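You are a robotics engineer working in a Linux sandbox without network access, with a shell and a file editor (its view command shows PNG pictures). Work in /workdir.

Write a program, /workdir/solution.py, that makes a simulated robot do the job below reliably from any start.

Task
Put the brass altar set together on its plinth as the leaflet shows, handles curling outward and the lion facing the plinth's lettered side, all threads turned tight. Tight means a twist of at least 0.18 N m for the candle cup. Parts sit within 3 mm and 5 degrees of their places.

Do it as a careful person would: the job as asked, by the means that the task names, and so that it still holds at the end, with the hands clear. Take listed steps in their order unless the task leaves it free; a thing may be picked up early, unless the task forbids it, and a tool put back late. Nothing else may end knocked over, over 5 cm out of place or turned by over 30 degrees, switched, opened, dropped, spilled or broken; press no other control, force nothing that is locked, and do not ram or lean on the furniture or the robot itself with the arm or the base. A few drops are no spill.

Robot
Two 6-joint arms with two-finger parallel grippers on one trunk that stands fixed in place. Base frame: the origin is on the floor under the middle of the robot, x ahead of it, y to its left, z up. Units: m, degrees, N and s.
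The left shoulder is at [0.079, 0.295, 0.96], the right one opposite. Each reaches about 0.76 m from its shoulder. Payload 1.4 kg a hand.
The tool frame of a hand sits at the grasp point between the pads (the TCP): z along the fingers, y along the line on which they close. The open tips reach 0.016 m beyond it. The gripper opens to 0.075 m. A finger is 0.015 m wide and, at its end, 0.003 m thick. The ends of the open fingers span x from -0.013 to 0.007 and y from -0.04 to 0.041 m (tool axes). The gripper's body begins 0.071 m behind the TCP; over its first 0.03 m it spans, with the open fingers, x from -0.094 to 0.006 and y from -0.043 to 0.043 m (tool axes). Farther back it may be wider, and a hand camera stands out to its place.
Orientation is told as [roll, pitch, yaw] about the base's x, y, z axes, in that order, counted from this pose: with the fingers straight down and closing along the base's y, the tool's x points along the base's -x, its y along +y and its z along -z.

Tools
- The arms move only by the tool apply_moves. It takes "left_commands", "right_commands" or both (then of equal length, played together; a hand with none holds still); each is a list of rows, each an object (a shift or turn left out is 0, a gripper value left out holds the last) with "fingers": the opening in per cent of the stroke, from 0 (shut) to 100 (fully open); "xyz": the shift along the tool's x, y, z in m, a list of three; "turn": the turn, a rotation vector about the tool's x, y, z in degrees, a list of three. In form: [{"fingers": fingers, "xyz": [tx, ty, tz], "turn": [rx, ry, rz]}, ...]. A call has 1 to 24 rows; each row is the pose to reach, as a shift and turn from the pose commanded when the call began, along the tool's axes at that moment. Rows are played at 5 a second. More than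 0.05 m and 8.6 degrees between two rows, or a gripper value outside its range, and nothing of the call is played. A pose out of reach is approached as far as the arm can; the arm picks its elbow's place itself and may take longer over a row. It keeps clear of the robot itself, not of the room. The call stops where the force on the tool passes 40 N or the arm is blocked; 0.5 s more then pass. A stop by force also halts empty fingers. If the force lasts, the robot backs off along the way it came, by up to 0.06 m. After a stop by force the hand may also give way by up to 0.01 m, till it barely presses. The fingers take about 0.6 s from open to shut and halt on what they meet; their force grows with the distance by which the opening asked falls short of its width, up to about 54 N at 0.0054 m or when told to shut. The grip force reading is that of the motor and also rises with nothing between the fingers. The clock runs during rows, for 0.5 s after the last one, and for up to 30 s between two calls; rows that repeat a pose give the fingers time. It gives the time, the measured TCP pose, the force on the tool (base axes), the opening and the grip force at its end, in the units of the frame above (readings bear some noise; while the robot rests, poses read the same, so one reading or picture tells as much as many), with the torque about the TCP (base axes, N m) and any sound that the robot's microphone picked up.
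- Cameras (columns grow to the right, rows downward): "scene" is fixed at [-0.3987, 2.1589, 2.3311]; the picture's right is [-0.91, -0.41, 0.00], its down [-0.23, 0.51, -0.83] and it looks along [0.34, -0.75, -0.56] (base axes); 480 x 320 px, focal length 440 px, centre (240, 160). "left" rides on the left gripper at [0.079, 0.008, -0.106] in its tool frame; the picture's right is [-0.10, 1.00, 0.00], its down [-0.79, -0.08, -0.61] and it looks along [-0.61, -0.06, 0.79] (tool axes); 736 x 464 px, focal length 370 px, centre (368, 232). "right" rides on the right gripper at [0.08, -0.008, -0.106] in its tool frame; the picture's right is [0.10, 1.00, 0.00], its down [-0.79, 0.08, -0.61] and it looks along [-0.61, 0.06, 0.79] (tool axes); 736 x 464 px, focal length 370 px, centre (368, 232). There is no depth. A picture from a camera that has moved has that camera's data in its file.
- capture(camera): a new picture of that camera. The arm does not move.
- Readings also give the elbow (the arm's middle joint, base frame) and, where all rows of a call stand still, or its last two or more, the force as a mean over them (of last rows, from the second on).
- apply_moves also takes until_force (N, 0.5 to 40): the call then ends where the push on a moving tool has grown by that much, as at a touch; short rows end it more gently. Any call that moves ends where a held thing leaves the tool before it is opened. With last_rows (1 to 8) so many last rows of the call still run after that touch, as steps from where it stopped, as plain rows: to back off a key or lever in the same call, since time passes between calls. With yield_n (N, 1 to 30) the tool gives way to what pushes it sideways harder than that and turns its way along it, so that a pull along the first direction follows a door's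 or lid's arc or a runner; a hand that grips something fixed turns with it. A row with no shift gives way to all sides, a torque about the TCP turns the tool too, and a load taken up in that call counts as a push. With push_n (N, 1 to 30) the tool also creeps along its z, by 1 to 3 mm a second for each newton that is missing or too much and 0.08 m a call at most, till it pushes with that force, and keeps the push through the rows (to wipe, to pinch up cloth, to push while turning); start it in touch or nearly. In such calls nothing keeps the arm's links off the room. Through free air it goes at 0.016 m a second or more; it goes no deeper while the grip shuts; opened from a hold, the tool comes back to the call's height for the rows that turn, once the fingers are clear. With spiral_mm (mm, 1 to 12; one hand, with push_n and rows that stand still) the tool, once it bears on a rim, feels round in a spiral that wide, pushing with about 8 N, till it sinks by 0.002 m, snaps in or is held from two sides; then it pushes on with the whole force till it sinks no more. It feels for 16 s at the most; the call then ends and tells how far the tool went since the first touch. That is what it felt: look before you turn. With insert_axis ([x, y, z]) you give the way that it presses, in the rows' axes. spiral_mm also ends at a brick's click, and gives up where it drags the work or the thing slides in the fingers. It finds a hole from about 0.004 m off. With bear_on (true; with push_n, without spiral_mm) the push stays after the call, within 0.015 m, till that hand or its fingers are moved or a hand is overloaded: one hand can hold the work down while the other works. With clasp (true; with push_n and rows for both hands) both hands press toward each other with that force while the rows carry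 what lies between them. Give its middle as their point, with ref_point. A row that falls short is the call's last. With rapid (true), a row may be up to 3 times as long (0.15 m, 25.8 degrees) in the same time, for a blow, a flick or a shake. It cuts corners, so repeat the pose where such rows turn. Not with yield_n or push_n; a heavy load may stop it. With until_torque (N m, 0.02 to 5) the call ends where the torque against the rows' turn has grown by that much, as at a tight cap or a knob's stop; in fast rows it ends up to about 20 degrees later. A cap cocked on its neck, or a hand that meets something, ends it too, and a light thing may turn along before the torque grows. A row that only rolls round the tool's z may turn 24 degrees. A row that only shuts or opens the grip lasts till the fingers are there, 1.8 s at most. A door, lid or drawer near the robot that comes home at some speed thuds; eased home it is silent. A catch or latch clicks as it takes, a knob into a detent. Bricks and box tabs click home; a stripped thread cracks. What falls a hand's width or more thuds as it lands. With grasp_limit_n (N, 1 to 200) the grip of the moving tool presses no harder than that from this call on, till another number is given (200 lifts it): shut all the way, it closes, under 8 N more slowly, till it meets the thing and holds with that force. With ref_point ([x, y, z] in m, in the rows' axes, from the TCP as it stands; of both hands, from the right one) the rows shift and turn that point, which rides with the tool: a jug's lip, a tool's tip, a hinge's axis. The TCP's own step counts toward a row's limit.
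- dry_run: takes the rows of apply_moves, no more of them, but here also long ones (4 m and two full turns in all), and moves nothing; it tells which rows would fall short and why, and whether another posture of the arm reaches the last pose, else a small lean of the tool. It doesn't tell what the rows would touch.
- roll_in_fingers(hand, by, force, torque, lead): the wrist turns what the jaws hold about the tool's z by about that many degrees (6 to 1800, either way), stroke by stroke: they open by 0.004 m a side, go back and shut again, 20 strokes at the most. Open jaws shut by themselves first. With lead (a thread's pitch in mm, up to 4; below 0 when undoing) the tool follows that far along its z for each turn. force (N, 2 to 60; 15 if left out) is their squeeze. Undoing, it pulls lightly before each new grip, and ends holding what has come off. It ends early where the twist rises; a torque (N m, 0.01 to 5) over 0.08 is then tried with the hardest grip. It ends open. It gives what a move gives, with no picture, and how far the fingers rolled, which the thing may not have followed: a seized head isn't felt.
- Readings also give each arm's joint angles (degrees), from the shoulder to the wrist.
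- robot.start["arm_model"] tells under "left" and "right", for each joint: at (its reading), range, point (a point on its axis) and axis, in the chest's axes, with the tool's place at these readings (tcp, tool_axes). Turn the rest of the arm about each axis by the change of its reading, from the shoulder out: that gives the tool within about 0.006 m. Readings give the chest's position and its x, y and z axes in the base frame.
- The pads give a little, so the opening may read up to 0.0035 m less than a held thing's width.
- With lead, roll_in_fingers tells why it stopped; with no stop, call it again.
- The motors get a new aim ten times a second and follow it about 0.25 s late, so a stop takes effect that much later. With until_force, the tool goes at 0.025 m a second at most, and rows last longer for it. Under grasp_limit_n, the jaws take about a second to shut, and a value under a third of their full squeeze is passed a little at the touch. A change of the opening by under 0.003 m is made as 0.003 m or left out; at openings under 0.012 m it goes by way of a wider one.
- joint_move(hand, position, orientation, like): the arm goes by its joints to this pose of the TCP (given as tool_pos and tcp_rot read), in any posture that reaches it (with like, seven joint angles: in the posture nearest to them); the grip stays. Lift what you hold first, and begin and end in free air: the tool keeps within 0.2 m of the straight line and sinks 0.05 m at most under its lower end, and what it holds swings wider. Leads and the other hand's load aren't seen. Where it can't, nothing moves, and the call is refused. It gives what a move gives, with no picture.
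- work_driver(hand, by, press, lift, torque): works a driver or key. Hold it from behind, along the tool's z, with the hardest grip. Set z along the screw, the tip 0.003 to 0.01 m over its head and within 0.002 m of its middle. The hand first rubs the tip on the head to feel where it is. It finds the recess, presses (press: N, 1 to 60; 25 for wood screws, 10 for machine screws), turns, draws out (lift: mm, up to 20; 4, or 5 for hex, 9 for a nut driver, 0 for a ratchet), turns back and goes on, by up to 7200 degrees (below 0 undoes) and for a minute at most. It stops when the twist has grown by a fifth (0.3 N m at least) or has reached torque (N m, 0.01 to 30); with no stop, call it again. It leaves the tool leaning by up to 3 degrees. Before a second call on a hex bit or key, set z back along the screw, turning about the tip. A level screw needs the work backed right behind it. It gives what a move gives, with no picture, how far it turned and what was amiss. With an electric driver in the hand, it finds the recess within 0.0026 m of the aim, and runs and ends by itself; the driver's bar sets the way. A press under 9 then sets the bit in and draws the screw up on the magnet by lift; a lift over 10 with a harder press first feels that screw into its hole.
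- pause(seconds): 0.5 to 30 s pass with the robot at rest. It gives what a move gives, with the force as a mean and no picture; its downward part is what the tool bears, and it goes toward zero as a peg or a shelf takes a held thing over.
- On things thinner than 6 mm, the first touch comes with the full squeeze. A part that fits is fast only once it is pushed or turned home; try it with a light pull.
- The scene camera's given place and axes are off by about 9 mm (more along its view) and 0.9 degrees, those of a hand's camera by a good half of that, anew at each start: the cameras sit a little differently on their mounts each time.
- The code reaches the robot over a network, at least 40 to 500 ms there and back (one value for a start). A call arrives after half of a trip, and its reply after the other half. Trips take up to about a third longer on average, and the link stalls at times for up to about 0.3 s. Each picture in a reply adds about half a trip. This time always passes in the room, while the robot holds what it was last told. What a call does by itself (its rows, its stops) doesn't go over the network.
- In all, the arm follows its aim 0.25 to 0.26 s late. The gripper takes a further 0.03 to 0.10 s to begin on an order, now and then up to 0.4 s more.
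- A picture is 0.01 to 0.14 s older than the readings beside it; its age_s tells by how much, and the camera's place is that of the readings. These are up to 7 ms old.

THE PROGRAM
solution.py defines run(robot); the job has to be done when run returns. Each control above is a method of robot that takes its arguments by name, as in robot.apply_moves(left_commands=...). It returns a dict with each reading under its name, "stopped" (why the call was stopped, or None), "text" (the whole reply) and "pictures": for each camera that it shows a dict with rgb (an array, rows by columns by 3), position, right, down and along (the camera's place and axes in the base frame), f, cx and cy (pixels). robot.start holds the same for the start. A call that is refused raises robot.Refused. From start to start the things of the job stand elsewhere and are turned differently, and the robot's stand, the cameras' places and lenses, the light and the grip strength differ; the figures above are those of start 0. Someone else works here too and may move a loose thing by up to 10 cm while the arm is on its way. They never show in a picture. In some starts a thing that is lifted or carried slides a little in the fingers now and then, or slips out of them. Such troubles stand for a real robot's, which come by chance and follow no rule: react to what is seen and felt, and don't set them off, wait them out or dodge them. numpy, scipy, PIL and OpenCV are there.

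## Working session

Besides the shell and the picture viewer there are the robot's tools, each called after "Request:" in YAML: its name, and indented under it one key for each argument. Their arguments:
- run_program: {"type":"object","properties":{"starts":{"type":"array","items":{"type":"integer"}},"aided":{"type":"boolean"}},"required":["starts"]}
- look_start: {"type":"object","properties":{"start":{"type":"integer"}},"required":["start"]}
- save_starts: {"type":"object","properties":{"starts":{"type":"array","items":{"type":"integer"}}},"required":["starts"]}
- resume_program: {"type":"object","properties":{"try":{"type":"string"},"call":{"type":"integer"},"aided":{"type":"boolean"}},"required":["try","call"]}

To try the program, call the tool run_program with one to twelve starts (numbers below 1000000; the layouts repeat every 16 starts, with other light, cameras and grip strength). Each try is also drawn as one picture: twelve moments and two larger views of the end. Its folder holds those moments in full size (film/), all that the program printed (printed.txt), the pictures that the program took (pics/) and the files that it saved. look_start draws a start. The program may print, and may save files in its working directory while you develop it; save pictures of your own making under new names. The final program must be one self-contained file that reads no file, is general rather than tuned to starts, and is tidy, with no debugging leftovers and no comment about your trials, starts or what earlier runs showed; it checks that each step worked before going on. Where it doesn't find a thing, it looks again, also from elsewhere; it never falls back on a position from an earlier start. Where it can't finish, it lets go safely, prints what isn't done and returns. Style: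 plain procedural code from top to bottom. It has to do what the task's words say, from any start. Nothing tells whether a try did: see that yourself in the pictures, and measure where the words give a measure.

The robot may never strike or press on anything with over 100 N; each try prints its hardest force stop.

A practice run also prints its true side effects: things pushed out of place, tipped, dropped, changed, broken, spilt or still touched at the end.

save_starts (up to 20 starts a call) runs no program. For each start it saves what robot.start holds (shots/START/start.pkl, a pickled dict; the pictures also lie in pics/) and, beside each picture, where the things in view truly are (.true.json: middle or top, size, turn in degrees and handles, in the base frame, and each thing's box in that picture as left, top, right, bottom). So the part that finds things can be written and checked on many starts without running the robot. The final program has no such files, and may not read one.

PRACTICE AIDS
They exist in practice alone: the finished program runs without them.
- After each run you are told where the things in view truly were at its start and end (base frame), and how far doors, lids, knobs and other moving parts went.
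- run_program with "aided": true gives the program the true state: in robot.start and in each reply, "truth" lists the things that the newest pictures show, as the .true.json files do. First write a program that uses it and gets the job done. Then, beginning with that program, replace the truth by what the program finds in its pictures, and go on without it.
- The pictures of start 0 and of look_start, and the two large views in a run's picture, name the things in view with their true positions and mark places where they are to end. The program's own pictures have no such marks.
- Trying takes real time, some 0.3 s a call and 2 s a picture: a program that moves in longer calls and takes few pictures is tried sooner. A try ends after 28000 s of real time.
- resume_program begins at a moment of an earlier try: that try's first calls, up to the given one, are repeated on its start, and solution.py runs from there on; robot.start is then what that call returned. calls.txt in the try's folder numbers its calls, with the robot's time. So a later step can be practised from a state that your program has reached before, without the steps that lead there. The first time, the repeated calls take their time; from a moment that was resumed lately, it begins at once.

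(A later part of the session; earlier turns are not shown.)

```bash
cd /workdir; cat dev/p5_motion.py dev/p6_scene.py
```

```text
# ---------------------------------------------------------------- clearance


def hand_spheres(opening):
    """Centres, radii and wanted extra room of spheres that fill a hand, in its tool frame."""
    levels, spheres = np.array(FINGER), []
    for z in (14.7, 10, 4, -3, -12, -23, -36, -50):
        back, front, inner, outer = (np.interp(z, levels[:, 0], levels[:, k]) for k in range(1, 5))
        r = (outer - inner) / 2
        for x in np.linspace(back + r - 1, front - r + 1, min(6, int((front - back) / max(4, 2.2 * r)) + 1)):
            spheres += [(x, k * (opening / MM / 2 + inner + r), z, r, (14.7 - z) / 20) for k in (-1, 1)]
    wide = max(30, opening / MM / 2 + 12)
    spheres += [(x, y, -76, 19, 5) for x in np.linspace(-78, -8, 4) for y in np.linspace(-wide, wide, 5)]
    spheres += [(-44, 0, z, 32, 6) for z in (-105, -135, -166)] + [(x, 0, -125, 9, 5) for x in (0, 16, 32, 48, 64)]
    spheres += [(85, 0, -118, 24, 4)]
    spheres = np.array(spheres) * MM
    return spheres[:, :3], spheres[:, 3], spheres[:, 4]


def coarse_skin(kind, spacing=0.009):
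    skin = MODELS[kind]["skin"]
    return skin[np.unique(np.floor(skin / spacing), axis=0, return_index=True)[1]]


def arm_spheres(hand, q, opening, load=None):
    """World centres (poses x spheres x 3) and padded radii for an arm, its hand and points that it carries."""
    frames = joint_frames(hand, q)
    centres, radii, extra = hand_spheres(opening)
    links = [apply(frames[1], [(0, 0, z) for z in (0.12, 0.19, 0.264)]),
             apply(frames[2], [(x, 0, 0.06) for x in np.linspace(0.03, 0.245, 6)]),
             apply(frames[3], [(0.04, 0, 0.03), (0.074, 0, 0.045)]), apply(frames[4], [(0, 0, 0)])]
    load = np.zeros((0, 3)) if load is None else load
    points = np.concatenate(links + [apply(frames[-1], np.vstack([centres, load]))], 1)
    return points, np.r_[np.full(12, 0.048), radii + extra, np.full(len(load), 1.5 * MM)]


def carried(hand):
    name = held(hand)
    return name and apply(FRAMES[name]["rel"], coarse_skin(FRAMES[name]["kind"]))


def room_from_things(points, radii, names, furniture=True):
    """How far each sphere is from the table, the robot's trunk and the named things, up to a few centimetres."""
    room = np.maximum(points[..., 0] - 0.15, points[..., 2] - STATE["chest"][2, 3] + 0.05) - radii
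    room = np.minimum(room, np.hypot(points[..., 0], points[..., 1]) - 0.1 - radii)
    room = np.minimum(room, points[..., 2] - table_height() - radii) if furniture else np.ones(room.shape)
    radii = np.broadcast_to(radii, room.shape)
    for name in names:
        model, W = FRAMES[name]["model"], world(name)
        middle, size = apply(W, (model["low"] + model["high"]) / 2), np.linalg.norm(model["high"] - model["low"]) / 2
        near = np.sum((points - middle) ** 2, -1) < (size + radii + 0.03) ** 2
        if near.any():
            room[near] = np.minimum(room[near], model_distance(model, apply(inverse(W), points[near])) - radii[near])
    return room


def room_between(points, radii, other_points, other_radii):
    room = np.full(points.shape[:-1], 1.0)
    near = ((points > other_points.min(0) - 0.12) & (points < other_points.max(0) + 0.12)).all(-1)
    if near.any():
        d, k = cKDTree(other_points).query(points[near], 6)
        room[near] = (d - other_radii[k]).min(1) - np.broadcast_to(radii, room.shape)[near]
    return room


def clearance(hand, q, opening, load=None, skip=(), mind_other=True):
    """The least room round an arm for each row of joint angles."""
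    points, radii = arm_spheres(hand, q, opening, load)
    room = room_from_things(points, radii, [name for name in obstacles() if name not in skip]).min(1)
    lens = apply(joint_frames(hand, q)[-1], [(0.085, 0, -0.118), (0, 0, 0)])
    room = np.minimum(room, np.linalg.norm(lens[:, :, None] - points[:, None, :9], axis=3).min((1, 2)) - 0.075)
    if mind_other:
        there, sizes = arm_spheres(other(hand), joints(other(hand))[None], ARMS[other(hand)]["opening"],
                                   carried(other(hand)))
        room = np.minimum(room, room_between(points, radii, there[0], sizes).min(1) - 0.004)
    return room


# ---------------------------------------------------------------- moves


def play(hand, poses, **options):
    """Lead the tool through the poses; returns why it was stopped, or None."""
    q = solve_joints(hand, np.array(poses))[0] - joint_errors(hand)
    aims, now = joint_frames(hand, q)[-1], read_pose(STATE["reply"], hand)
    for first in range(0, len(aims), 24):
        twists = [to_twist(inverse(now) @ T) for T in aims[first:first + 24]]
        rows = [dict(xyz=x[:3].tolist(), turn=np.degrees(x[3:]).tolist()) for x in twists]
        take_readings(STATE["robot"].apply_moves(**{hand + "_commands": rows}, **options))
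        if STATE["reply"]["stopped"]:
            trace("stopped", STATE["reply"]["stopped"][:70])  # DEV
            return STATE["reply"]["stopped"]
        now = aims[first:first + 24][-1]
    return None


def between(A, B, step=0.02, angle=6.0):
    """Poses along the straight way from A to B."""
    distance, degrees = gap(A, B)
    x, count = to_twist(inverse(A) @ B), int(max(distance / step, degrees / angle)) + 1
    return [A @ from_twist(x * (k + 1) / count) for k in range(count)]


def glide(hand, goal, step=0.02, **options):
    """A straight move that has to get through."""
    stopped = play(hand, between(joint_frames(hand, joints(hand))[-1], goal, step), **options)
    if stopped:
        raise Setback("the %s arm was stopped: %s" % (hand, stopped))


def settle(hand, goal, tolerance, tries=5, **options):
    """Repeat small moves until the joints' friction has let the tool come close to the goal."""
    for _ in range(tries):
        distance, degrees = gap(world(hand), goal)
        if distance < tolerance and degrees < 1.0:
            return
        glide(hand, goal, 0.01, **options)


def joint_path(hand, corners, step):
    """Joint angles along straight lines in joint space, a row's length apart."""
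    path = []
    for a, b in zip(corners, corners[1:]):
        q = a + np.linspace(0, 1, 81)[:, None] * (b - a)
        T = joint_frames(hand, q)[-1]
        cosine = (np.sum(T[1:, :3, :3] * T[:-1, :3, :3], (1, 2)) - 1) / 2
        rows = np.r_[0, np.cumsum(np.maximum(np.linalg.norm(np.diff(T[:, :3, 3], axis=0), axis=1) / step,
                                             np.degrees(np.arccos(np.clip(cosine, -1, 1))) / 7.5))]
        share = np.interp(np.linspace(0, rows[-1], int(rows[-1]) + 2)[1:], rows, np.linspace(0, 1, 81))
        path += list(a + share[:, None] * (b - a))


def find_path(hand, goal, step):
    """Corners of a free way to the goal's joint angles: direct, or over higher and nearer postures."""
    start, random, load, opening = joints(hand), np.random.default_rng(0), carried(hand), ARMS[hand]["opening"]
    ends = joint_frames(hand, np.array([start, goal]))[-1]
    ends_room = clearance(hand, np.array([start, goal]), opening, load)
    ways = [[start, goal]]
    for k in range(260):
        size = 0.25 + k / 130
        lifts = [np.minimum(random.uniform(0, 0.11) * size, 0.25) * UP
                 - random.uniform(0, 0.06) * size * unit((T - shoulder(hand))[:3, 3] * [1, 1, 0]) for T in ends]
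        vias = [solve_joints(hand, shift(*lift) @ T)[0] for lift, T in zip(lifts, ends)]
        if k % 3 == 2:
            vias.insert(1, np.mean(vias, 0) + size * random.normal([0, -12, 5, 0, 0, 0], [8, 8, 10, 12, 10, 15]))
        ways.append([start] + [np.clip(q, LIMITS[:, 0] + 4, LIMITS[:, 1] - 4) for q in vias] + [goal])
    best = (-1.0, None)
    for corners in ways:
        path = joint_path(hand, corners, step / 2)
        away = np.linalg.norm(joint_frames(hand, path)[-1][:, None, :3, 3] - ends[:, :3, 3], axis=2)
        spare = (clearance(hand, path, opening, load) - np.minimum((ends_room + 0.3 * away).min(1), 0.025)).min()
        if spare > -0.002:
            return corners
        best = max(best, (spare, corners), key=lambda way: way[0])
    if best[0] < -0.012:
        raise Setback("no free way for the %s arm" % hand)
    return best[1]


def travel(hand, goal):
    """Go to a tool pose through free air."""
    step = 0.025 if held(hand) else 0.04
    path = joint_path(hand, find_path(hand, solve_joints(hand, goal)[0], step), step)
    stopped = play(hand, joint_frames(hand, path)[-1])
    if stopped:
        raise Setback("the %s arm was stopped on its way: %s" % (hand, stopped))


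def park(hand):
    """Draw an arm back beside the trunk."""
    rest = shoulder(hand) @ shift(0.13, 0.2 * SIDES[hand], 0.06) @ leaning(30 * SIDES[hand], 0)
    if gap(world(hand), rest)[0] > 0.02:
        travel(hand, rest)


def move_fingers(hand, opening, **options):
    rows = [dict(fingers=float(np.clip(100 * opening / STROKE, 0, 100)))]
    take_readings(STATE["robot"].apply_moves(**{hand + "_commands": rows}, **options))


# ---------------------------------------------------------------- finding the furniture

CELL = 0.004
CELLS = np.stack(np.meshgrid(np.arange(0.16, 0.96, CELL), np.arange(-0.8, 0.8, CELL), indexing="ij"), -1)
JOINT_SPREAD = np.eye(6) * np.radians(1.3) ** 2
MOUNT_SPREAD = spread(6, 4, 6, 0.5, 0.5, 0.5)
ON_TABLE = spread(15, 15, 0.02, 0.02, 0.02, 5)
PLINTH = ["plinth", "rings"]


def table_map(views, paint, height, bias=0.0):
    """How much each cell of a level plane over the table looks like a material, over all views that show it."""
    points, total, count = np.dstack([CELLS, np.full(CELLS.shape[:2], table_height() + height)]), 0.0, 0.3
    for view in each(views):
        u = pixels(view, points)
        seen = in_picture(u) * (1.0 - sample(cover(view, own_parts(view["hand"]), 4), u))
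        total, count = total + seen * (sample(view["paints"][paint], u) / 255 - bias), count + seen
    return np.float32(total / count)


def match_boxes(chart, boxes, yaws, allowed=True):
    """The pose on the table where boxes (x0, x1, y0, y1, weight) gather the highest weighted mean from a map."""
    span = np.arange(-0.24, 0.241, CELL)
    best = (-np.inf, None)
    for yaw in yaws:
        x, y, _ = apply(turn("z", -yaw), np.stack(np.meshgrid(span, span, [0], indexing="ij"), -1)[:, :, 0]).T / MM
        masks = [((x > x0) & (x < x1) & (y > y0) & (y < y1), weight) for x0, x1, y0, y1, weight in boxes]
        score = cv2.filter2D(chart, -1, sum(weight * mask.T / mask.sum() for mask, weight in masks),
                             borderType=cv2.BORDER_CONSTANT) - 1 + allowed
        at = CELLS.reshape(-1, 2)[score.argmax()]
        best = max(best, (score.max(), shift(*at) @ turn("z", yaw)), key=lambda match: match[0])
    return best


def sight_plinth(views):
    """Pairs of a view and the plinth's pose in it, without trusting the views to agree.

    The rings tell the lettered side from the back."""
    boxes = [(-175, 175, -55, 55, 1.3), (-195, 195, -75, 75, -0.6)]
    rough, sightings = match_boxes(table_map(views, "wood", PLINTH_TOP * MM), boxes, range(-180, 0, 4))[1], ([], [])
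    priors, near = {"plinth": spread(8, 8, 14, 2, 2, 2)}, np.linalg.norm(CELLS - rough[:2, 3], axis=2) < 0.07
    for view in views:
        chart = table_map([view], "wood", PLINTH_TOP * MM, 0.35)
        T = match_boxes(chart, boxes[:1], heading(rough[:, 0]) + np.arange(-10, 11, 2), near)[1]
        for k in (0, 1):
            put("plinth", world("table") @ T @ turn("z", 180 * k), "table")
            for scale in (1, 0.3):
                seek([view], PLINTH, priors, scale)
            found = fit([view], PLINTH, priors)
            trace("  sight", view["hand"], k, np.array(list(found.values())).ravel())  # DEV
            if found["plinth"][0] > 0.75 and found["rings"][0] > 0.45 and min(f[1] for f in found.values()) > 28:
                sightings[k].append((view, world("plinth")))
    return max(sightings, key=len)


def find_plinth(views, priors):
    """Find the plinth; the frames in priors are corrected along. Returns the views that show it well."""
    sightings = [pair for hand in SIDES for pair in sight_plinth([view for view in views if view["hand"] == hand])]
    good, priors = [view for view, _ in sightings], {**priors, "plinth": ON_TABLE * 4}
    if len({view["hand"] for view in good}) < 2:
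        raise Setback("the plinth is not seen by both hands")
    seen = np.mean([T for _, T in sightings], 0)
    put("plinth", shift(*seen[:2, 3], table_height()) @ turn("z", heading(seen[:, 0])), "table")
    for view, (_, seen) in zip(each(good), sightings):
        hand = view["hand"]
        view["slack"] = np.radians(solve_joints(hand, world("plinth") @ inverse(seen) @ world(hand))[0] - joints(hand))
    stage(STATE["readings"])
    for slack in (2.0, 1.0, 0.5, 0.3):
        found = fit(good, PLINTH, priors, (2.5, 1.6), slack)
    trace("plinth", len(good), np.array(list(found.values())).ravel())  # DEV
    if agreement(found) < 0.5:
        raise Setback("the views of the plinth do not agree")
    return good


def find_furniture(views):
    """The table's top, the leaflet and the block that is screwed to the table."""
    green = cv2.morphologyEx(np.uint8(table_map(views, "green", 0) > 0.6), cv2.MORPH_OPEN, np.ones((7, 7), np.uint8))
    patches = cv2.findContours(green, cv2.RETR_EXTERNAL, cv2.CHAIN_APPROX_SIMPLE)[0]
    rim = np.vstack([patch for patch in patches if cv2.contourArea(patch) * CELL ** 2 > 0.02])
    STATE["top"] = CELLS[tuple(cv2.convexHull(rim)[:, 0, ::-1].T)]
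    card = [(-97, -60, -210, 210, 1.5), (-130, -101, -210, 210, -1), (-97, -70, -250, 250, -0.5)]
    bar = [(-45, 45, -15, 15, 1.6), (-55, 55, -32, 32, -1.4)]
    free = (np.abs((CELLS - world("plinth")[:2, 3]) @ world("plinth")[:2, :2]) > [0.19, 0.075]).any(-1)
    for kind, height, boxes in (("leaflet", 0, card), ("block", 0.018, bar)):
        chart = table_map(views, MODELS[kind]["paint"], height) * free
        score, T = match_boxes(chart, boxes, range(-176, 181, 4))
        trace(kind, score, T[:2, 3], heading(T[:, 0]))  # DEV
        if score > 0.25:
            add_frame(kind, "table", T, kind)


def inside_table(points):
    """How far points lie within the table's edge."""
    return -polygon_distance(STATE["top"], points[..., 0], points[..., 1])


# ---------------------------------------------------------------- finding the parts


def missing():
    return [name for name in PARTS if name not in FRAMES]


def support_along(origin, ray, height):
    """Where a ray comes to a height over what lies under it: the plinth or the table."""
    for level in (PLINTH_TOP * MM, 0):
        point = origin + ray * (table_height() + level + height - origin[2]) / min(ray[2], -0.05)
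        if level == 0 or (np.abs(apply(inverse(world("plinth")), point)[:2]) < [0.175, 0.055]).all():
            return point - height * UP


def hidden_in(view):
    return cover(view, [name for name in bodies() if name not in ("plinth", "leaflet")], 2)


def blobs(view, paint, hidden):
    """The pixels of each patch of a material that no known thing accounts for."""
    mask = cv2.morphologyEx(np.uint8(view["paints"][paint] > 128), cv2.MORPH_CLOSE, np.ones((3, 3), np.uint8))
    mask = cv2.morphologyEx(mask & (1 - hidden), cv2.MORPH_OPEN, np.ones((3, 3), np.uint8))
    count, labels, stats, _ = cv2.connectedComponentsWithStats(mask)
    return [np.argwhere(labels == k)[:, ::-1] for k in range(1, count) if stats[k, 4] > 150]


def likenesses(view, blob, hidden, kind):
    """For each way that a kind of part can lie: how well its silhouette can match a blob, and its pose then."""
    model, C, middle, found = MODELS[kind], eye(view), blob.mean(0), []
    ray = C[:3, :3] @ pixel_ray(view["lens"], middle)
    for rest in model["rests"]:
        height = apply(rest, model["centre"])[2]
        foot = support_along(C[:3, 3], ray, height)
        cell = 0.004 * view["lens"][0] / apply(inverse(C), foot + height * UP)[2]
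        if cell < 1.5 or inside_table(foot[None])[0] < -0.015:
            continue
        outline_area = cv2.contourArea(cv2.convexHull(np.float32(pixels(view, apply(shift(*foot) @ rest, model["hull"])))))
        if not 0.45 < cv2.contourArea(cv2.convexHull(np.float32(blob))) / outline_area < 1.7:
            continue
        size, grid = 48, middle + cell * (np.stack(np.mgrid[:48, :48], -1) - 23.5)
        shown = (sample(hidden, grid) == 0) & in_picture(grid)
        poses = shift(*foot) @ headings(kind, rest)
        u = project(view["lens"], apply(inverse(C) @ poses, model["skin"][::1 + len(model["skin"]) // 1500]))

        def raster(points):
            k = np.clip((points - middle) / cell + size / 2, 0, size - 1).astype(int)
            filled = np.zeros((len(points), size, size), bool)
            filled[np.arange(len(points))[:, None], k[..., 0], k[..., 1]] = True
            return filled & shown
        wanted = raster(blob[None])
        filled = raster(u).reshape(len(u), -1)
        offset = middle - filled @ grid.reshape(-1, 2) / (filled.sum(1)[:, None] + 1e-6)
        filled = raster(u + offset[:, None])
        overlap = (filled & wanted).sum((1, 2)) / ((filled | wanted).sum((1, 2)) + 10)
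        k = overlap.argmax()
        ray_to_centre = C[:3, :3] @ pixel_ray(view["lens"], middle + offset[k])
        unusual = lean(rest) > 1 and height > min(apply(R, model["centre"])[2] for R in model["rests"]) + 0.5 * MM
        T = shift(*support_along(C[:3, 3], ray_to_centre, height) - foot) @ poses[k]
        found.append((overlap[k] - 0.08 * unusual, kind, T))
    return found


def overlap_depth(kind, T, names):
    """How deep a part at a pose would stick in the named things."""
    return -room_from_things(apply(T, MODELS[kind]["skin"][::3]), 0.0, names, furniture=False).min()


def best_fit(views, name, poses, cov, slack=0.3):
    """Fit a part from each of several poses and leave it at the best. Returns what fit does for it."""
    results, parent = [], FRAMES[name]["parent"]
    for T in poses:
        put(name, T, parent)
        seek(views, [name], {name: cov}, tries=300, rounds=5)
        found = fit([dict(view) for view in views], [name], {name: cov}, slack=slack)[name]
        results.append((found[0] + found[2], found, world(name)))
    _, found, T = max(results, key=lambda result: result[0])
    put(name, T, parent)
    return found


def settle_heading(views, name):
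    """Tell the front of the lid and of the censer from their other sides."""
    turns = {"lid": np.arange(0, 360, 30), "censer": np.array([0, 180])}.get(name)
    if turns is not None:
        best_fit(views, name, world(name) @ turn("z", turns), spread(1.5, 1.5, 1.5, 0.5, 0.5, 8))


def guesses_from(views):
    """Kinds and poses of missing parts that would account for patches in the views, the likeliest first."""
    guesses, wanted = [], {PARTS[name] for name in missing()}
    for view in each(views):
        hidden = hidden_in(view)
        for paint in ("brass", "copper"):
            kinds = [kind for kind in FOLDS if MODELS[kind]["paint"] == paint and kind in wanted]
            for blob in blobs(view, paint, hidden) if kinds else []:
                found = [like for kind in kinds for like in likenesses(view, blob, hidden, kind)]
                guesses += [like for like in found if like[0] > max(0.45, max(like[0] for like in found) - 0.12)]
    return sorted(guesses, key=lambda guess: -guess[0])


def alike(kind, A, B):
    centre = MODELS[kind]["centre"]
    turns = np.sum((A @ symmetries(kind))[:, :3, :3] * B[:3, :3], (1, 2))
    return np.linalg.norm(apply(A, centre) - apply(B, centre)) < 0.025 and turns.max() > 1 + 2 * np.cos(np.radians(25))


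def vacant(kind, T):
    """Whether a part could lie there, for all that is known."""
    centre = apply(T, MODELS[kind]["centre"])
    others = [apply(world(name), FRAMES[name]["model"]["centre"]) for name in PARTS if name in FRAMES]
    return overlap_depth(kind, T, obstacles()) < 0.005 and all(np.linalg.norm(c - centre) > 0.02 for c in others)


def identify(views):
    """Look in the views for the parts whose place is not known, and add those that are found."""
    before = None
    while missing() and missing() != before:
        before, tried, results = missing(), [], []
        for overlap, kind, T in guesses_from(views):
            rivals = [score for score, _, P in results if np.linalg.norm((P - T)[:3, 3]) < 0.03]
            if any(k == kind and alike(kind, T, P) for k, P in tried) or not vacant(kind, T) \
                    or max(rivals, default=0) > overlap + 1.75:
                continue
            tried.append((kind, T))
            add_frame("guess", "table", np.eye(4), kind)
            share, count, inner = best_fit(views, "guess", [T], spread(6, 6, 2, 2, 2, 8))
            trace("  try", kind, overlap, lean(T), T[:2, 3], share, count, inner)  # DEV
            if share > 0.5 and count > 25:
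                results.append((share + inner + overlap, kind, world("guess")))
            del FRAMES["guess"]
        for score, kind, T in sorted(results, key=lambda result: -result[0]):
            name = next((name for name in missing() if PARTS[name] == kind), None)
            if name and vacant(kind, T) and score > max(result[0] for result in results) - 0.6:
                add_frame(name, "table", inverse(world("table")) @ T, kind)
                settle_heading(views, name)


def lay_down(name):
    """Take a part to lie exactly in its nearest rest pose on the table, if it is close to that."""
    T, model = world(name), FRAMES[name]["model"]
    rest = max(model["rests"], key=lambda rest: (symmetries(PARTS[name])[:, :3, :3] @ rest[2, :3] @ T[2, :3]).max())
    down = max(symmetries(PARTS[name])[:, :3, :3] @ rest[2, :3], key=lambda down: down @ T[2, :3])
    centre, height = apply(T, model["centre"]), table_height() + apply(rest, model["centre"])[2]
    if down @ T[2, :3] > np.cos(np.radians(12)) and abs(centre[2] - height) < 0.008:
        R = Rotation.align_vectors([UP], [T[:3, :3] @ down])[0].as_matrix() @ T[:3, :3]
        put(name, pose(R, np.r_[centre[:2], height] - R @ model["centre"]), "table")


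def known():
    return [name for name in PARTS if name in FRAMES]


def agreement(found):
    """The share of all outer edge points that a fit found."""
    return sum(share * count for share, count, _ in found.values()) / (sum(f[1] for f in found.values()) + 20)


def lock_on(view, names):
    """Correct one view's joint angles until the named things lie where it shows them; tells whether they do."""
    hand, results = view["hand"], []
    errors = FRAMES[hand]["drift"]
    for scale in (0.05, 0.5, 1.0):
        trial = dict(view, slack=view["slack"] * (scale < 0.1))
        seek([trial], names, {hand: JOINT_SPREAD}, scale)
        trial["slack"], FRAMES[hand]["drift"] = trial["slack"] + FRAMES[hand]["drift"] - errors, errors
        results.append((agreement(fit([trial], names, {}, slack=1.0)), trial["slack"]))
        if results[-1][0] > 0.75:
            break
    share, view["slack"] = max(results, key=lambda result: result[0])
    trace("  lock", hand, share, np.degrees(view["slack"]))  # DEV
    view["slack"] = view["slack"] * (share > 0.5)
    return share > 0.5


def calibrate(views):
    """Find the cameras' mounts, the joints' errors, the furniture and the parts from a round of views."""
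    for hand in SIDES:
        own, mount = [view for view in views if view["hand"] == hand], {hand + " camera": MOUNT_SPREAD}
        seek(own[:3], own_parts(hand)[:2], mount)
        fit(own, own_parts(hand)[:2], mount)
    add_frame("plinth", "table", np.eye(4), "plinth")
    add_frame("rings", "plinth", np.eye(4), "rings")
    priors = {"left": JOINT_SPREAD, "right": JOINT_SPREAD, "table": spread(0.01, 0.01, 15, 0.01, 0.01, 0.01)}
    good = find_plinth(views, priors)
    find_furniture(views)
    for last in (False, False, True):
        identify(views if last else good)
        for name in known():
            lay_down(name)
        free = {**priors, "plinth": ON_TABLE, **{name: spread(15, 15, 0.4, 0.7, 0.7, 5) for name in known()}}
        fit(good, known() + PLINTH, free, (4.0, 2.5, 1.6), 0.3)
        good = good if last else [view for view in views if lock_on(view, known() + PLINTH)]
        found = fit(good, known() + PLINTH, free, (1.6, 0.9), 0.3)
        trace("calibrated", len(good), joint_errors("left"), joint_errors("right"), np.array([f[0] for f in found.values()]))  # DEV
        for name in known():
            if not last and (found[name][0] < 0.85 or found[name][1] < 60):
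                del FRAMES[name]
    find_furniture(views)
    for name in obstacles():
        put(name, world(name), FRAMES[name]["parent"])
    for hand in SIDES:
        ARMS[hand]["errors"], FRAMES[hand]["drift"] = joint_errors(hand), np.zeros(6)


# ---------------------------------------------------------------- looking round

# Where a hand looks from: ahead of and outward from its shoulder, and the azimuth and tilt of its fingers.
LOOKOUTS = [(0.17, 0.17, 10, 0), (0.33, 0.17, 10, 22), (0.34, -0.05, 0, 22),
            (0.18, -0.05, 0, 0), (0.18, -0.24, -10, 2), (0.33, -0.25, -10, 22)]


def look_round(hand, attempt=0):
    """Views of the table from one hand; each attempt takes them from somewhat different places."""
    side, random, views = SIDES[hand], np.random.default_rng(attempt), []
    park(other(hand))
    for x, y, azimuth, tilt in LOOKOUTS + min(attempt, 2) * random.uniform(-1, 1, (6, 4)) * [0.025, 0.05, 12, 5]:
        goal = shoulder(hand) @ shift(x, side * y, 0.04) @ leaning(side * azimuth, tilt)
        q, margin = solve_joints(hand, goal)
        if margin > 0 and clearance(hand, q[None], ARMS[hand]["opening"], carried(hand))[0] > 0.015:
            travel(hand, goal)
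            views.append(look(hand))
    return views
```

```bash
cd /workdir; cat dev/p7_plan.py dev/p8_skills.py dev/p9_run.py
```

```text
# ---------------------------------------------------------------- grasps and plans

BACK_OFF = 0.055
REGRASP_COST, HANDOVER_COST = 1.0, 1.6
BEST_LEAN = {"candle cup": 165}


def about_axis(step=15, span=360):
    return turn("z", np.arange(0, span, step))


# For each kind of part, in mm: the point between the pads, frames whose y the fingers may close along, the width
# there, the places (x, z) on the pads that may take it, and a cost for grips that hold less well.
SIDEWAYS = turn("z", np.array([90, 270]))
GRIPS = {
    "censer": [((0, 0, 88), about_axis(), 57, [(0, 7)], 0)],
    "ash cup": [((0, 0, 40), np.eye(4), 58, [(0, 12), (3.5, 14)], 0), ((0, 0, 18), np.eye(4), 45, [(0, 7)], 0.1)],
    "handle": [((-6.3, 0, 52), SIDEWAYS, 6.3, [(0, 7), (0, 12), (4, 14)], 0.05),
               ((-3.2, 0, 39), turn("y", -20.5) @ SIDEWAYS, 6.1, [(0, 7), (0, 12), (4, 14)], 0.1),
               ((0.1, 0, 23), SIDEWAYS, 7.2, [(0, 7), (0, 12), (4, 14)], 0.1),
               ((-6, 0, 56), about_axis(180), 14, [(0, 8)], 0), ((-1, 0, 32), about_axis(180), 14, [(0, 8)], 0.05),
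               ((8, 0, 78), about_axis(180), 15, [(0, 9)], 0.2),
               ((15.6, 0, 77.2), turn("x", 90) @ about_axis(30), 11.2, [(0, 12), (4, 14)], 0.6)],
    "lid": [((0, -2, 53), SIDEWAYS, 20, [(0, 5)], 0), ((0, 0, 9.5), about_axis(), 58, [(2.5, 11.5)], 0.1)],
    "candlestick": [((0, 0, 83), about_axis(span=90), 15.6, [(0, 7)], 0), ((0, 0, 102), about_axis(span=90), 24, [(0, 7)], 0.15),
                    ((0, 0, 57), about_axis(span=90), 25, [(0, 7)], 0.25)],
    "drip pan": [((0, 0, 10), np.eye(4), 23.8, [(0, 11), (3, 13)], 0), ((0, 0, 6.5), np.eye(4), 72, [(0, 9)], 1.0)],
    "candle cup": [((0, 0, 25), np.eye(4), 29.5, [(0, 7), (2, 11)], 0), ((0, 0, 18.5), turn("x", 90), 37, [(0, 8)], 0.6)],
}


def opening_for(width):
    return min(STROKE, width + (0.016 if width > 0.01 else 0.009))


def grasps_of(kind):
    """Tool poses in a part's frame at which the hand clears it, with their widths and costs."""
    model, grasps = MODELS[kind], []
    if "grasps" in model:
        return model["grasps"]
    for centre, frames, width, spots, cost in GRIPS[kind]:
        for x, z in spots:
            T = combine(shift(*np.array(centre) * MM), frames, turn("y", np.arange(0, 181, 10)), about_axis(180),
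                        shift(-x * MM, 0, -z * MM))
            clear = np.ones(len(T), bool)
            for opening, back, least in ((width * MM, 0, -1.6), *((opening_for(width * MM), b, 0.8) for b in (0, 0.012, 0.03))):
                points, radii, extra = hand_spheres(opening)
                room = model_distance(model, apply(T @ shift(z=-back), points).reshape(-1, 3)).reshape(len(T), -1) - radii
                clear &= (room - 0.5 * extra * (least > 0)).min(1) > least * MM
            grasps += [(grasp, width * MM, cost + 0.04 * max(0, z - 10)) for grasp in T[clear]]
    model["grasps"] = [np.array(column) for column in zip(*grasps)]
    return model["grasps"]


def stance_costs(hand, tools, widths, name, lift):
    """What it costs a hand to come to each of the tool poses from behind, and to leave it upward."""
    costs = np.full(len(tools), np.inf)
    index = np.nonzero(solve_joints(hand, tools)[1] > 3)[0]
    T = tools[index]
    q, margin = solve_joints(hand, np.stack([T, T @ shift(z=-0.02), T @ shift(z=-BACK_OFF), shift(z=lift) @ T], 1))
    for width in np.unique(widths[index]):
        chosen = np.nonzero((widths[index] == width) & (margin.min(1) > 3))[0]
        for k in np.array_split(chosen, len(chosen) // 300 + 1) if len(chosen) else []:
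            room = clearance(hand, q[k].reshape(-1, 6), opening_for(width), None, [name], False).reshape(-1, 4).min(1)
            cost = 1.5 * np.exp((3 - margin[k].min(1)) / 5) + 1.5 * np.exp(-np.maximum(room, -0.002) / 0.0015)
            costs[index[k]] = np.where(room > -0.0005, cost, np.inf)
    return costs


def station_costs(name, poses, grasps, lift, top=None):
    """The cost of holding a part at each pose, for each of its like turns, each hand and each grasp."""
    tools, widths, costs = grasps
    like = symmetries(PARTS[name])
    result = np.full((len(poses), len(like), 2, len(tools)), np.inf)
    T = like[:, None] @ tools
    usable = np.nonzero(apply(poses[0] @ T, [(0.085, 0, -0.118), (-0.044, 0, -0.15)])[..., 2].min(-1) > table_height() + 0.025)
    T = (poses[:, None] @ T[usable]).reshape(-1, 4, 4)
    for side, hand in enumerate(SIDES):
        cost = stance_costs(hand, T, np.tile(widths[usable[1]], len(poses)), name, lift)
        result[:, usable[0], side, usable[1]] = cost.reshape(len(poses), -1) + costs[usable[1]]
    return result.reshape(len(poses), len(like), -1)


def free_spots(name, count=9):
    """Roomy places on the table, within easy reach, to put a part down on."""
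    model = MODELS[PARTS[name]]
    radius = np.linalg.norm((model["hull"] - model["centre"])[:, :None if lean(world(name)) > 30 else 2], axis=1).max()
    spots = np.c_[CELLS[::4, ::4].reshape(-1, 2), np.full(CELLS[::4, ::4, 0].size, table_height())]
    spots = spots[(inside_table(spots) > radius + 0.025) & (np.abs(spots[:, 1]) < 0.52)]
    skins = np.vstack([apply(world(body), FRAMES[body]["model"]["skin"][::2]) for body in obstacles() if body != name])
    room = cKDTree(skins[:, :2]).query(spots[:, :2])[0] - radius
    reach = np.array([np.linalg.norm(spots[:, :2] - shoulder(hand)[:2, 3], axis=1) for hand in SIDES])
    worth = np.minimum(room, 0.05) - 0.35 * np.abs(reach.min(0) - 0.4) - 0.08 * reach.max(0)
    chosen = []
    for k in np.argsort(-worth):
        if len(chosen) < count and room[k] > 0.012 and all(np.linalg.norm(spots[k] - spot) > 0.08 for spot in chosen):
            chosen.append(spots[k])
    return chosen


def nearest_rest(name):
    like, up = symmetries(PARTS[name])[:, :3, :3], world(name)[2, :3]
    return max(MODELS[PARTS[name]]["rests"], key=lambda rest: (like @ rest[2, :3] @ up).max())


def with_regrasps(ends, table):
    """Least costs between each grip and the ends by way of putting the part down and taking it anew, and where."""
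    costs = ends
    for _ in range(3):
        through = table + REGRASP_COST + (table + costs).min(1, keepdims=True)
        costs = np.minimum(ends, through.min(0))
    return through.min(0), through.argmin(0)


def meeting(name, grips):
    """A pose in the air at which the left and the right hand can both hold a part by these (grasp, width)."""
    a, b = grips[0][0][:3, 2], grips[1][0][:3, 2]
    y = unit(b - a)
    x = unit(np.cross(y, grips[0][0][:3, :2] @ [1, 0.37]))
    middle = pose(np.array([x, y, np.cross(x, y)]).T, (grips[0][0] + grips[1][0])[:3, 3] / 2)
    places = shift(*np.meshgrid([0.36, 0.43, 0.5], [-0.15, 0, 0.12], table_height() + np.array([0.13, 0.19, 0.25])))
    places = places.reshape(-1, 4, 4)
    poses = combine(places[inside_table(places[:, :3, 3]) > 0.05], turn("y", np.arange(0, 360, 20)), inverse(middle))
    costs = 2 * (apply(poses, middle[None, :3, 3])[:, 0, 2] - table_height())
    for hand, (grasp, width) in zip(SIDES, grips):
        k = np.isfinite(costs)
        costs[k] += stance_costs(hand, poses[k] @ grasp, np.full(k.sum(), width), name, 0.01)
    for k in np.argsort(costs)[:6]:
        arms = [arm_spheres(hand, solve_joints(hand, poses[k] @ grasp)[0][None], opening_for(width))
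                for hand, (grasp, width) in zip(SIDES, grips)]
        room = room_from_things(apply(poses[k], coarse_skin(PARTS[name])), 0.0, [b for b in obstacles() if b != name]).min()
        if costs[k] < 1.5 and room > 0.025 and room_between(*arms[0], arms[1][0][0], arms[1][1]).min() > 0:
            return poses[k]
    return None


def best_handover(name, grasps, before, after, bound):
    """The cheapest way to pass a part between the hands: giver's grip, taker's grip and grasp, and the part's pose."""
    tools, widths, _ = grasps
    count, like = len(tools), symmetries(PARTS[name])[::1 + FOLDS[PARTS[name]] // 12]
    total = before[:, None] + after + HANDOVER_COST
    total[:count, :count] = total[count:, count:] = np.inf
    givers, takers = np.nonzero(total < bound)
    tried = 0
    for k in np.argsort(total[givers, takers])[:6000]:
        giver, taker = givers[k] % count, takers[k] % count
        turned = like @ tools[taker]
        turned = turned[turned[:, :3, 2] @ tools[giver][:3, 2] < 0.3]
        if not len(turned):
            continue
        (mine, r, e), (theirs, s, f) = (hand_spheres(opening_for(widths[n])) for n in (giver, taker))
        apart = np.linalg.norm(apply(turned, theirs)[:, :, None] - apply(tools[giver], mine), axis=3)
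        room = (apart - (r + e) - (s + f)[:, None]).min((1, 2))
        if room.max() > 0.004:
            grips = [(tools[giver], widths[giver]), (turned[room.argmax()], widths[taker])]
            T, tried = meeting(name, grips if givers[k] < count else grips[::-1]), tried + 1
            if T is not None:
                return givers[k], takers[k], grips[1][0], T
            if tried > 60:
                break
    return None


def goal_of(name):
    return world(PLACES[name][0]) @ PLACES[name][1]


def taking_costs(name):
    """The cost of each grip on a part as it lies; grips that have failed cost more."""
    costs = station_costs(name, world(name)[None], grasps_of(PARTS[name]), 0.025)[0]
    tools = grasps_of(PARTS[name])[0]
    for failed, hand, grasp in STATE["failures"]:
        near = (np.abs(tools - grasp)[:, :3, 3].max(1) < 0.012) & (np.abs(tools - grasp)[:, :3, :3].max((1, 2)) < 0.4)
        costs = costs + 0.4 * (failed == name) * np.concatenate([near & (side == hand) for side in SIDES])
    return costs


def plan(name, start=None):
    """The first move of the cheapest way to bring a part to its place: who takes it how, and where to.

    With start, the costs of taking it, the first move only sets it down at a better spot."""
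    kind, holder, like, aside = PARTS[name], FRAMES[name]["parent"], symmetries(PARTS[name]), start is not None
    grasps = grasps_of(kind)
    if holder in SIDES:
        extra = (inverse(FRAMES[name]["rel"]), ARMS[holder]["width"], 0.0)
        grasps = [np.concatenate([column, [value]]) for column, value in zip(grasps, extra)]
        start = np.full((1, 2 * len(grasps[0])), np.inf)
        start[0, len(grasps[0]) * (1 + (holder == "right")) - 1] = 0
    elif not aside:
        start = taking_costs(name)
    count = len(grasps[0])
    goal = station_costs(name, goal_of(name)[None], grasps, PLACES[name][2] + 0.02)[0]
    goal = goal + np.tile(0.3 * np.abs(lean(grasps[0]) - BEST_LEAN.get(kind, 145)) / 45, 2)
    ends, handover, through = goal.min(0), None, np.full(2 * count, np.inf)
    if aside or (start.min(0) + ends).min() > REGRASP_COST + 0.4:
        rests = [rest for rest in MODELS[kind]["rests"] if lean(rest) < 1 and kind != "handle" or rest is nearest_rest(name)]
        poses = [combine(shift(*np.transpose(free_spots(name))), headings(kind, rest, 20)) for rest in rests]
        stations = np.concatenate([station_costs(name, some, grasps, 0.025) for some in poses])
        poses, table = np.concatenate(poses), stations.min(1)
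        through, spot = with_regrasps(ends, table)
        before, after = np.minimum(start.min(0), with_regrasps(start.min(0), table)[0]), np.minimum(ends, through)
        handover = best_handover(name, grasps, before, after, (start.min(0) + (through if aside else after)).min())
        if handover:
            ends = np.where(np.arange(2 * count) == handover[0], HANDOVER_COST + after[handover[1]], np.inf)
            through, spot = with_regrasps(ends, table)
    ends = ends + (np.inf if aside else 0)
    total = start.min(0) + np.minimum(ends, through)
    n = total.argmin()
    turned = like[start[:, n].argmin()]
    move = dict(cost=total[n], grip=grip_of(grasps, n, turned))
    if through[n] < ends[n]:
        return dict(move, to="table", pose=poses[spot[n]] @ like[stations[spot[n], :, n].argmin()] @ inverse(turned))
    if handover:
        taker = dict(grip_of(grasps, handover[1], turned), grasp=turned @ handover[2])
        return dict(move, to="other hand", pose=handover[3] @ inverse(turned), taker=taker)
    return dict(move, to="place", pose=goal_of(name) @ like[goal[:, n].argmin()] @ inverse(turned))


def grip_of(grasps, n, turned):
    side, k = divmod(n, len(grasps[0]))
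    return dict(hand=list(SIDES)[side], grasp=turned @ grasps[0][k], width=grasps[1][k], listed=grasps[0][k])


def plan_ahead(name, earlier):
    """A move that fetches a part which the earlier parts, once in place, would put out of reach; or None."""
    if apply(inverse(world("plinth")), world(name)[:3, 3])[1] < -0.06:
        return None
    now, poses = taking_costs(name), {}
    for part in PLACES:
        parent, rel, _ = PLACES[part]
        poses[part] = world(part) if seated(part) else poses.get(parent, world("plinth")) @ rel
    for part in earlier:
        add_frame("planned " + part, None, poses[part], PARTS[part])
    move = plan(name, now) if taking_costs(name).min() > now.min() + 0.7 else None
    for part in earlier:
        del FRAMES["planned " + part]
    return move if move and np.isfinite(move["cost"]) else None


def seated(name):
    return name in FRAMES and FRAMES[name]["parent"] == PLACES[name][0]


def pair_off():
    """Of two like loose parts, the one farther along the plinth's x goes to the place on that side."""
    for first in [name for name in PARTS if name.endswith("1")]:
        second = first[:-1] + "2"
        if all(name in FRAMES and FRAMES[name]["parent"] == "table" for name in (first, second)):
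            if (inverse(world("plinth")) @ (world(first) - world(second)))[0, 3] < 0:
                FRAMES[first], FRAMES[second] = FRAMES[second], FRAMES[first]
# ---------------------------------------------------------------- watching the work

NEARBY = np.eye(6) * np.radians(0.45) ** 2
IN_HAND = spread(2.5, 2.5, 2.5, 3, 3, 3)


def looseness(name):
    """How far a thing may be from where it is thought to be."""
    parent = FRAMES[name]["parent"]
    if parent in SIDES:
        return IN_HAND
    return spread(3, 3, 0.5, 0.6, 0.6, 2.5) if parent == "table" else spread(0.7, 0.7, 0.5, 0.4, 0.4, 1.5)


def forget(name):
    trace("forget", name)  # DEV
    for part in [part for part in known() if name in lineage(part)]:
        del FRAMES[part]


def observe(views, focus, wide=False):
    """Correct the looking arms and the things in sight by fresh views. Returns what fit does."""
    dump(views, focus, wide, globals())  # DEV
    centre = world(focus)[:3, 3]
    names = [name for name in known() if np.linalg.norm(world(name)[:3, 3] - centre) < 0.2
             and (name == focus or lineage(name)[-1] == "table")]
    arms = {view["hand"]: NEARBY for view in views}
    if wide:
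        ground = [name for name in names if lineage(name)[-1] == "table"] + PLINTH
        seek(views, ground, arms, 0.7, 300, 5)
        seek(views, [focus], {focus: looseness(focus)}, 1.5, 300, 6)
    free = {**arms, **{name: looseness(name) for name in names}}
    found = fit(views, names + PLINTH, free, (4.0, 2.5, 1.6, 1.0))
    trace("  see", " ".join("%s %.2f/%d" % (n, f[0], f[1]) for n, f in found.items() if f[1]), *[np.degrees(FRAMES[h]["drift"]) for h in arms], FRAMES[focus]["drift"] * [1e3, 1e3, 1e3, 57, 57, 57])  # DEV
    snap(views, focus, globals())  # DEV
    return found


def amiss(result, least=40):
    """Whether a fit had enough of a thing in view to tell that it is not there."""
    return result[0] < 0.45 and result[1] > least


def find_again(views, name):
    """Search fresh views for a loose part that is not where it was."""
    forget(name)
    identify(views)
    raise Setback("the %s has moved" % name)


# ---------------------------------------------------------------- taking and releasing


def holds(hand):
    return -0.005 < ARMS[hand]["opening"] - ARMS[hand]["width"] + 0.001 < 0.004


def take(name, grip):
    """Grip a part, from the table or from the other hand."""
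    hand, grasp, giver = grip["hand"], grip["grasp"], FRAMES[name]["parent"]
    if giver not in SIDES:
        park(other(hand))
    move_fingers(hand, opening_for(grip["width"]))
    travel(hand, world(name) @ grasp @ shift(z=-BACK_OFF))
    for back in (BACK_OFF, 0.024):
        settle(hand, world(name) @ grasp @ shift(z=-back), 0.004)
        views = [look(hand)]
        before = world(name)
        found = observe(views, name, wide=back == BACK_OFF)
        if amiss(found[name], 10) and giver not in SIDES:
            find_again(views, name)
        if gap(before, world(name))[0] > 0.008:
            raise Setback("the %s is not quite where it was" % name)
    for back in (0.018, 0.006):
        settle(hand, world(name) @ grasp @ shift(z=-back), 0.0015, 2)
    settle(hand, world(name) @ grasp, 0.001, 3)
    trace("grasp error", to_twist(inverse(world(name) @ grasp) @ world(hand)) * [1e3, 1e3, 1e3, 57, 57, 57])  # DEV
    ARMS[hand]["width"] = grip["width"]
    move_fingers(hand, 0, grasp_limit_n=200)
    trace("closed", 1e3 * ARMS[hand]["opening"], 1e3 * grip["width"], STATE["reply"][hand + "_grasp_force"])  # DEV
    if not holds(hand):
        STATE["failures"].append((name, hand, grip["listed"]))
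        move_fingers(hand, opening_for(grip["width"]))
        withdraw(hand)
        raise Setback("the fingers did not close on the %s" % name)
    T = world(name)
    put(name, shift(*(inverse(world(hand)) @ T @ grasp)[1, 3] * -world(hand)[:3, 1]) @ T, hand)
    if giver in SIDES:
        move_fingers(giver, opening_for(ARMS[giver]["width"]))
        withdraw(giver)
    else:
        glide(hand, shift(z=0.025) @ world(hand), 0.008)
    check_held(hand, name)


def check_held(hand, name):
    """See how a part sits in the fingers."""
    found = observe([look(hand)], name, wide=True)
    if not holds(hand):
        raise Setback("the %s has left the fingers" % name)
    if amiss(found[name], 10):
        raise Setback("the %s has shifted in the fingers" % name)
    put(name, world(name), hand)


def withdraw(hand):
    start = world(hand)
    glide(hand, start @ shift(z=-0.016), 0.006)
    glide(hand, start @ shift(z=-BACK_OFF))


def release(hand, name, parent):
    """Open the fingers, draw back, and see where the part has come to rest."""
    put(name, world(name), parent)
    move_fingers(hand, opening_for(ARMS[hand]["width"]))
    withdraw(hand)
    return observe([look(hand)], name, wide=True)


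# ---------------------------------------------------------------- setting down and seating


def tool_for(name, T):
    return T @ inverse(FRAMES[name]["rel"])


def lower(hand, name, T, beyond, force):
    """Lower a held part toward a pose and somewhat beyond, till it meets something. Returns the height left."""
    left = np.inf
    for _ in range(4):
        play(hand, between(world(hand), tool_for(name, shift(z=-beyond) @ T), 0.003), until_force=force)
        trace("lowered", (world(name) - T)[:3, 3] * 1e3, STATE["reply"][hand + "_ft_force"])  # DEV
        before, left = left, world(name)[2, 3] - T[2, 3]
        if left < 0.0005 or before - left < 0.001:
            break
    return left


def set_down(hand, name, T):
    """Put a held part on the table."""
    travel(hand, tool_for(name, shift(z=0.02) @ T))
    check_held(hand, name)
    settle(hand, tool_for(name, shift(z=0.007) @ T), 0.003)
    lower(hand, name, T, 0.008, 5)
    views = release(hand, name, "table")
    lay_down(name)


def seat(hand, name, T):
    """Lower a held part into its place."""
    parent, _, depth = PLACES[name]
    rel = inverse(world(parent)) @ T

    def aim(height):
        return shift(z=height) @ world(parent) @ rel
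    park(other(hand))
    travel(hand, tool_for(name, aim(depth + 0.02)))
    check_held(hand, name)
    for height in (0.011, 0.004):
        settle(hand, tool_for(name, aim(depth + height)), 0.0015, 3)
        observe([look(hand)], name)
    for height in (0.003, 0.0025, 0.002, 0.0015, 0.001, 0.001, 0.001):
        glide(hand, tool_for(name, aim(depth + height)))
        error = (world(name) - aim(depth))[:3, 3]
        trace("  hover", error * 1e3, gap(world(name), aim(0))[1])  # DEV
        if np.hypot(*error[:2]) < 0.0005 and error[2] < 0.004:
            break
    if PARTS[name] == "candle cup":
        return screw_on(hand, name, aim)
    left = lower(hand, name, aim(0), 0.005, 6)
    observe([look(hand)], name)
    trace("seated?", (world(name) - aim(0))[:3, 3] * 1e3, gap(world(name), aim(0))[1])  # DEV
    release(hand, name, parent)
    like = world(name) @ symmetries(PARTS[name])
    put(name, max(like, key=lambda T: np.sum(T[:3, :3] * goal_of(name)[:3, :3])), parent)
    trace("PLACED", name, to_twist(inverse(goal_of(name)) @ world(name)) * [1e3, 1e3, 1e3, 57, 57, 57])  # DEV


def screw_on(hand, name, aim):
    checkpoint("cup", globals())  # DEV
    raise SystemExit
# ---------------------------------------------------------------- the job


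def carry_out(name, move):
    """Take a part and carry it as far as one planned move goes."""
    hand = move["grip"]["hand"]
    trace("MOVE", name, hand, move["to"], move["cost"], 1e3 * move["grip"]["width"], 180 - lean(world(name) @ move["grip"]["grasp"]), 180 - lean(move["pose"] @ move["grip"]["grasp"]))  # DEV
    if not np.isfinite(move["cost"]):
        raise Setback("no grip brings the %s to its place" % name)
    if held(hand) != name:
        take(name, move["grip"])
    if move["to"] == "table":
        set_down(hand, name, move["pose"])
    elif move["to"] == "other hand":
        park(other(hand))
        travel(hand, tool_for(name, move["pose"]))
        check_held(hand, name)
        take(name, move["taker"])
    else:
        seat(hand, name, move["pose"])


def run(robot):
    build_models()
    robot = Spy(robot)  # DEV
    if not resumed(robot, globals()):  # DEV
        set_up_arms(robot)
        STATE["failures"] = []
        for hand in SIDES:
            move_fingers(hand, STROKE)
        calibrate(look_round("left") + look_round("right"))
        pair_off()
    if experiment(globals()): return  # DEV
    for name in PARTS:
        tries = 0
        while not seated(name):
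            checkpoint(name, globals())  # DEV
            try:
                carry_out(name, plan(name))
            except Setback as setback:
                trace("SETBACK", setback)  # DEV
                tries += 1
                if tries > 1 or missing():
                    return print(setback)
```

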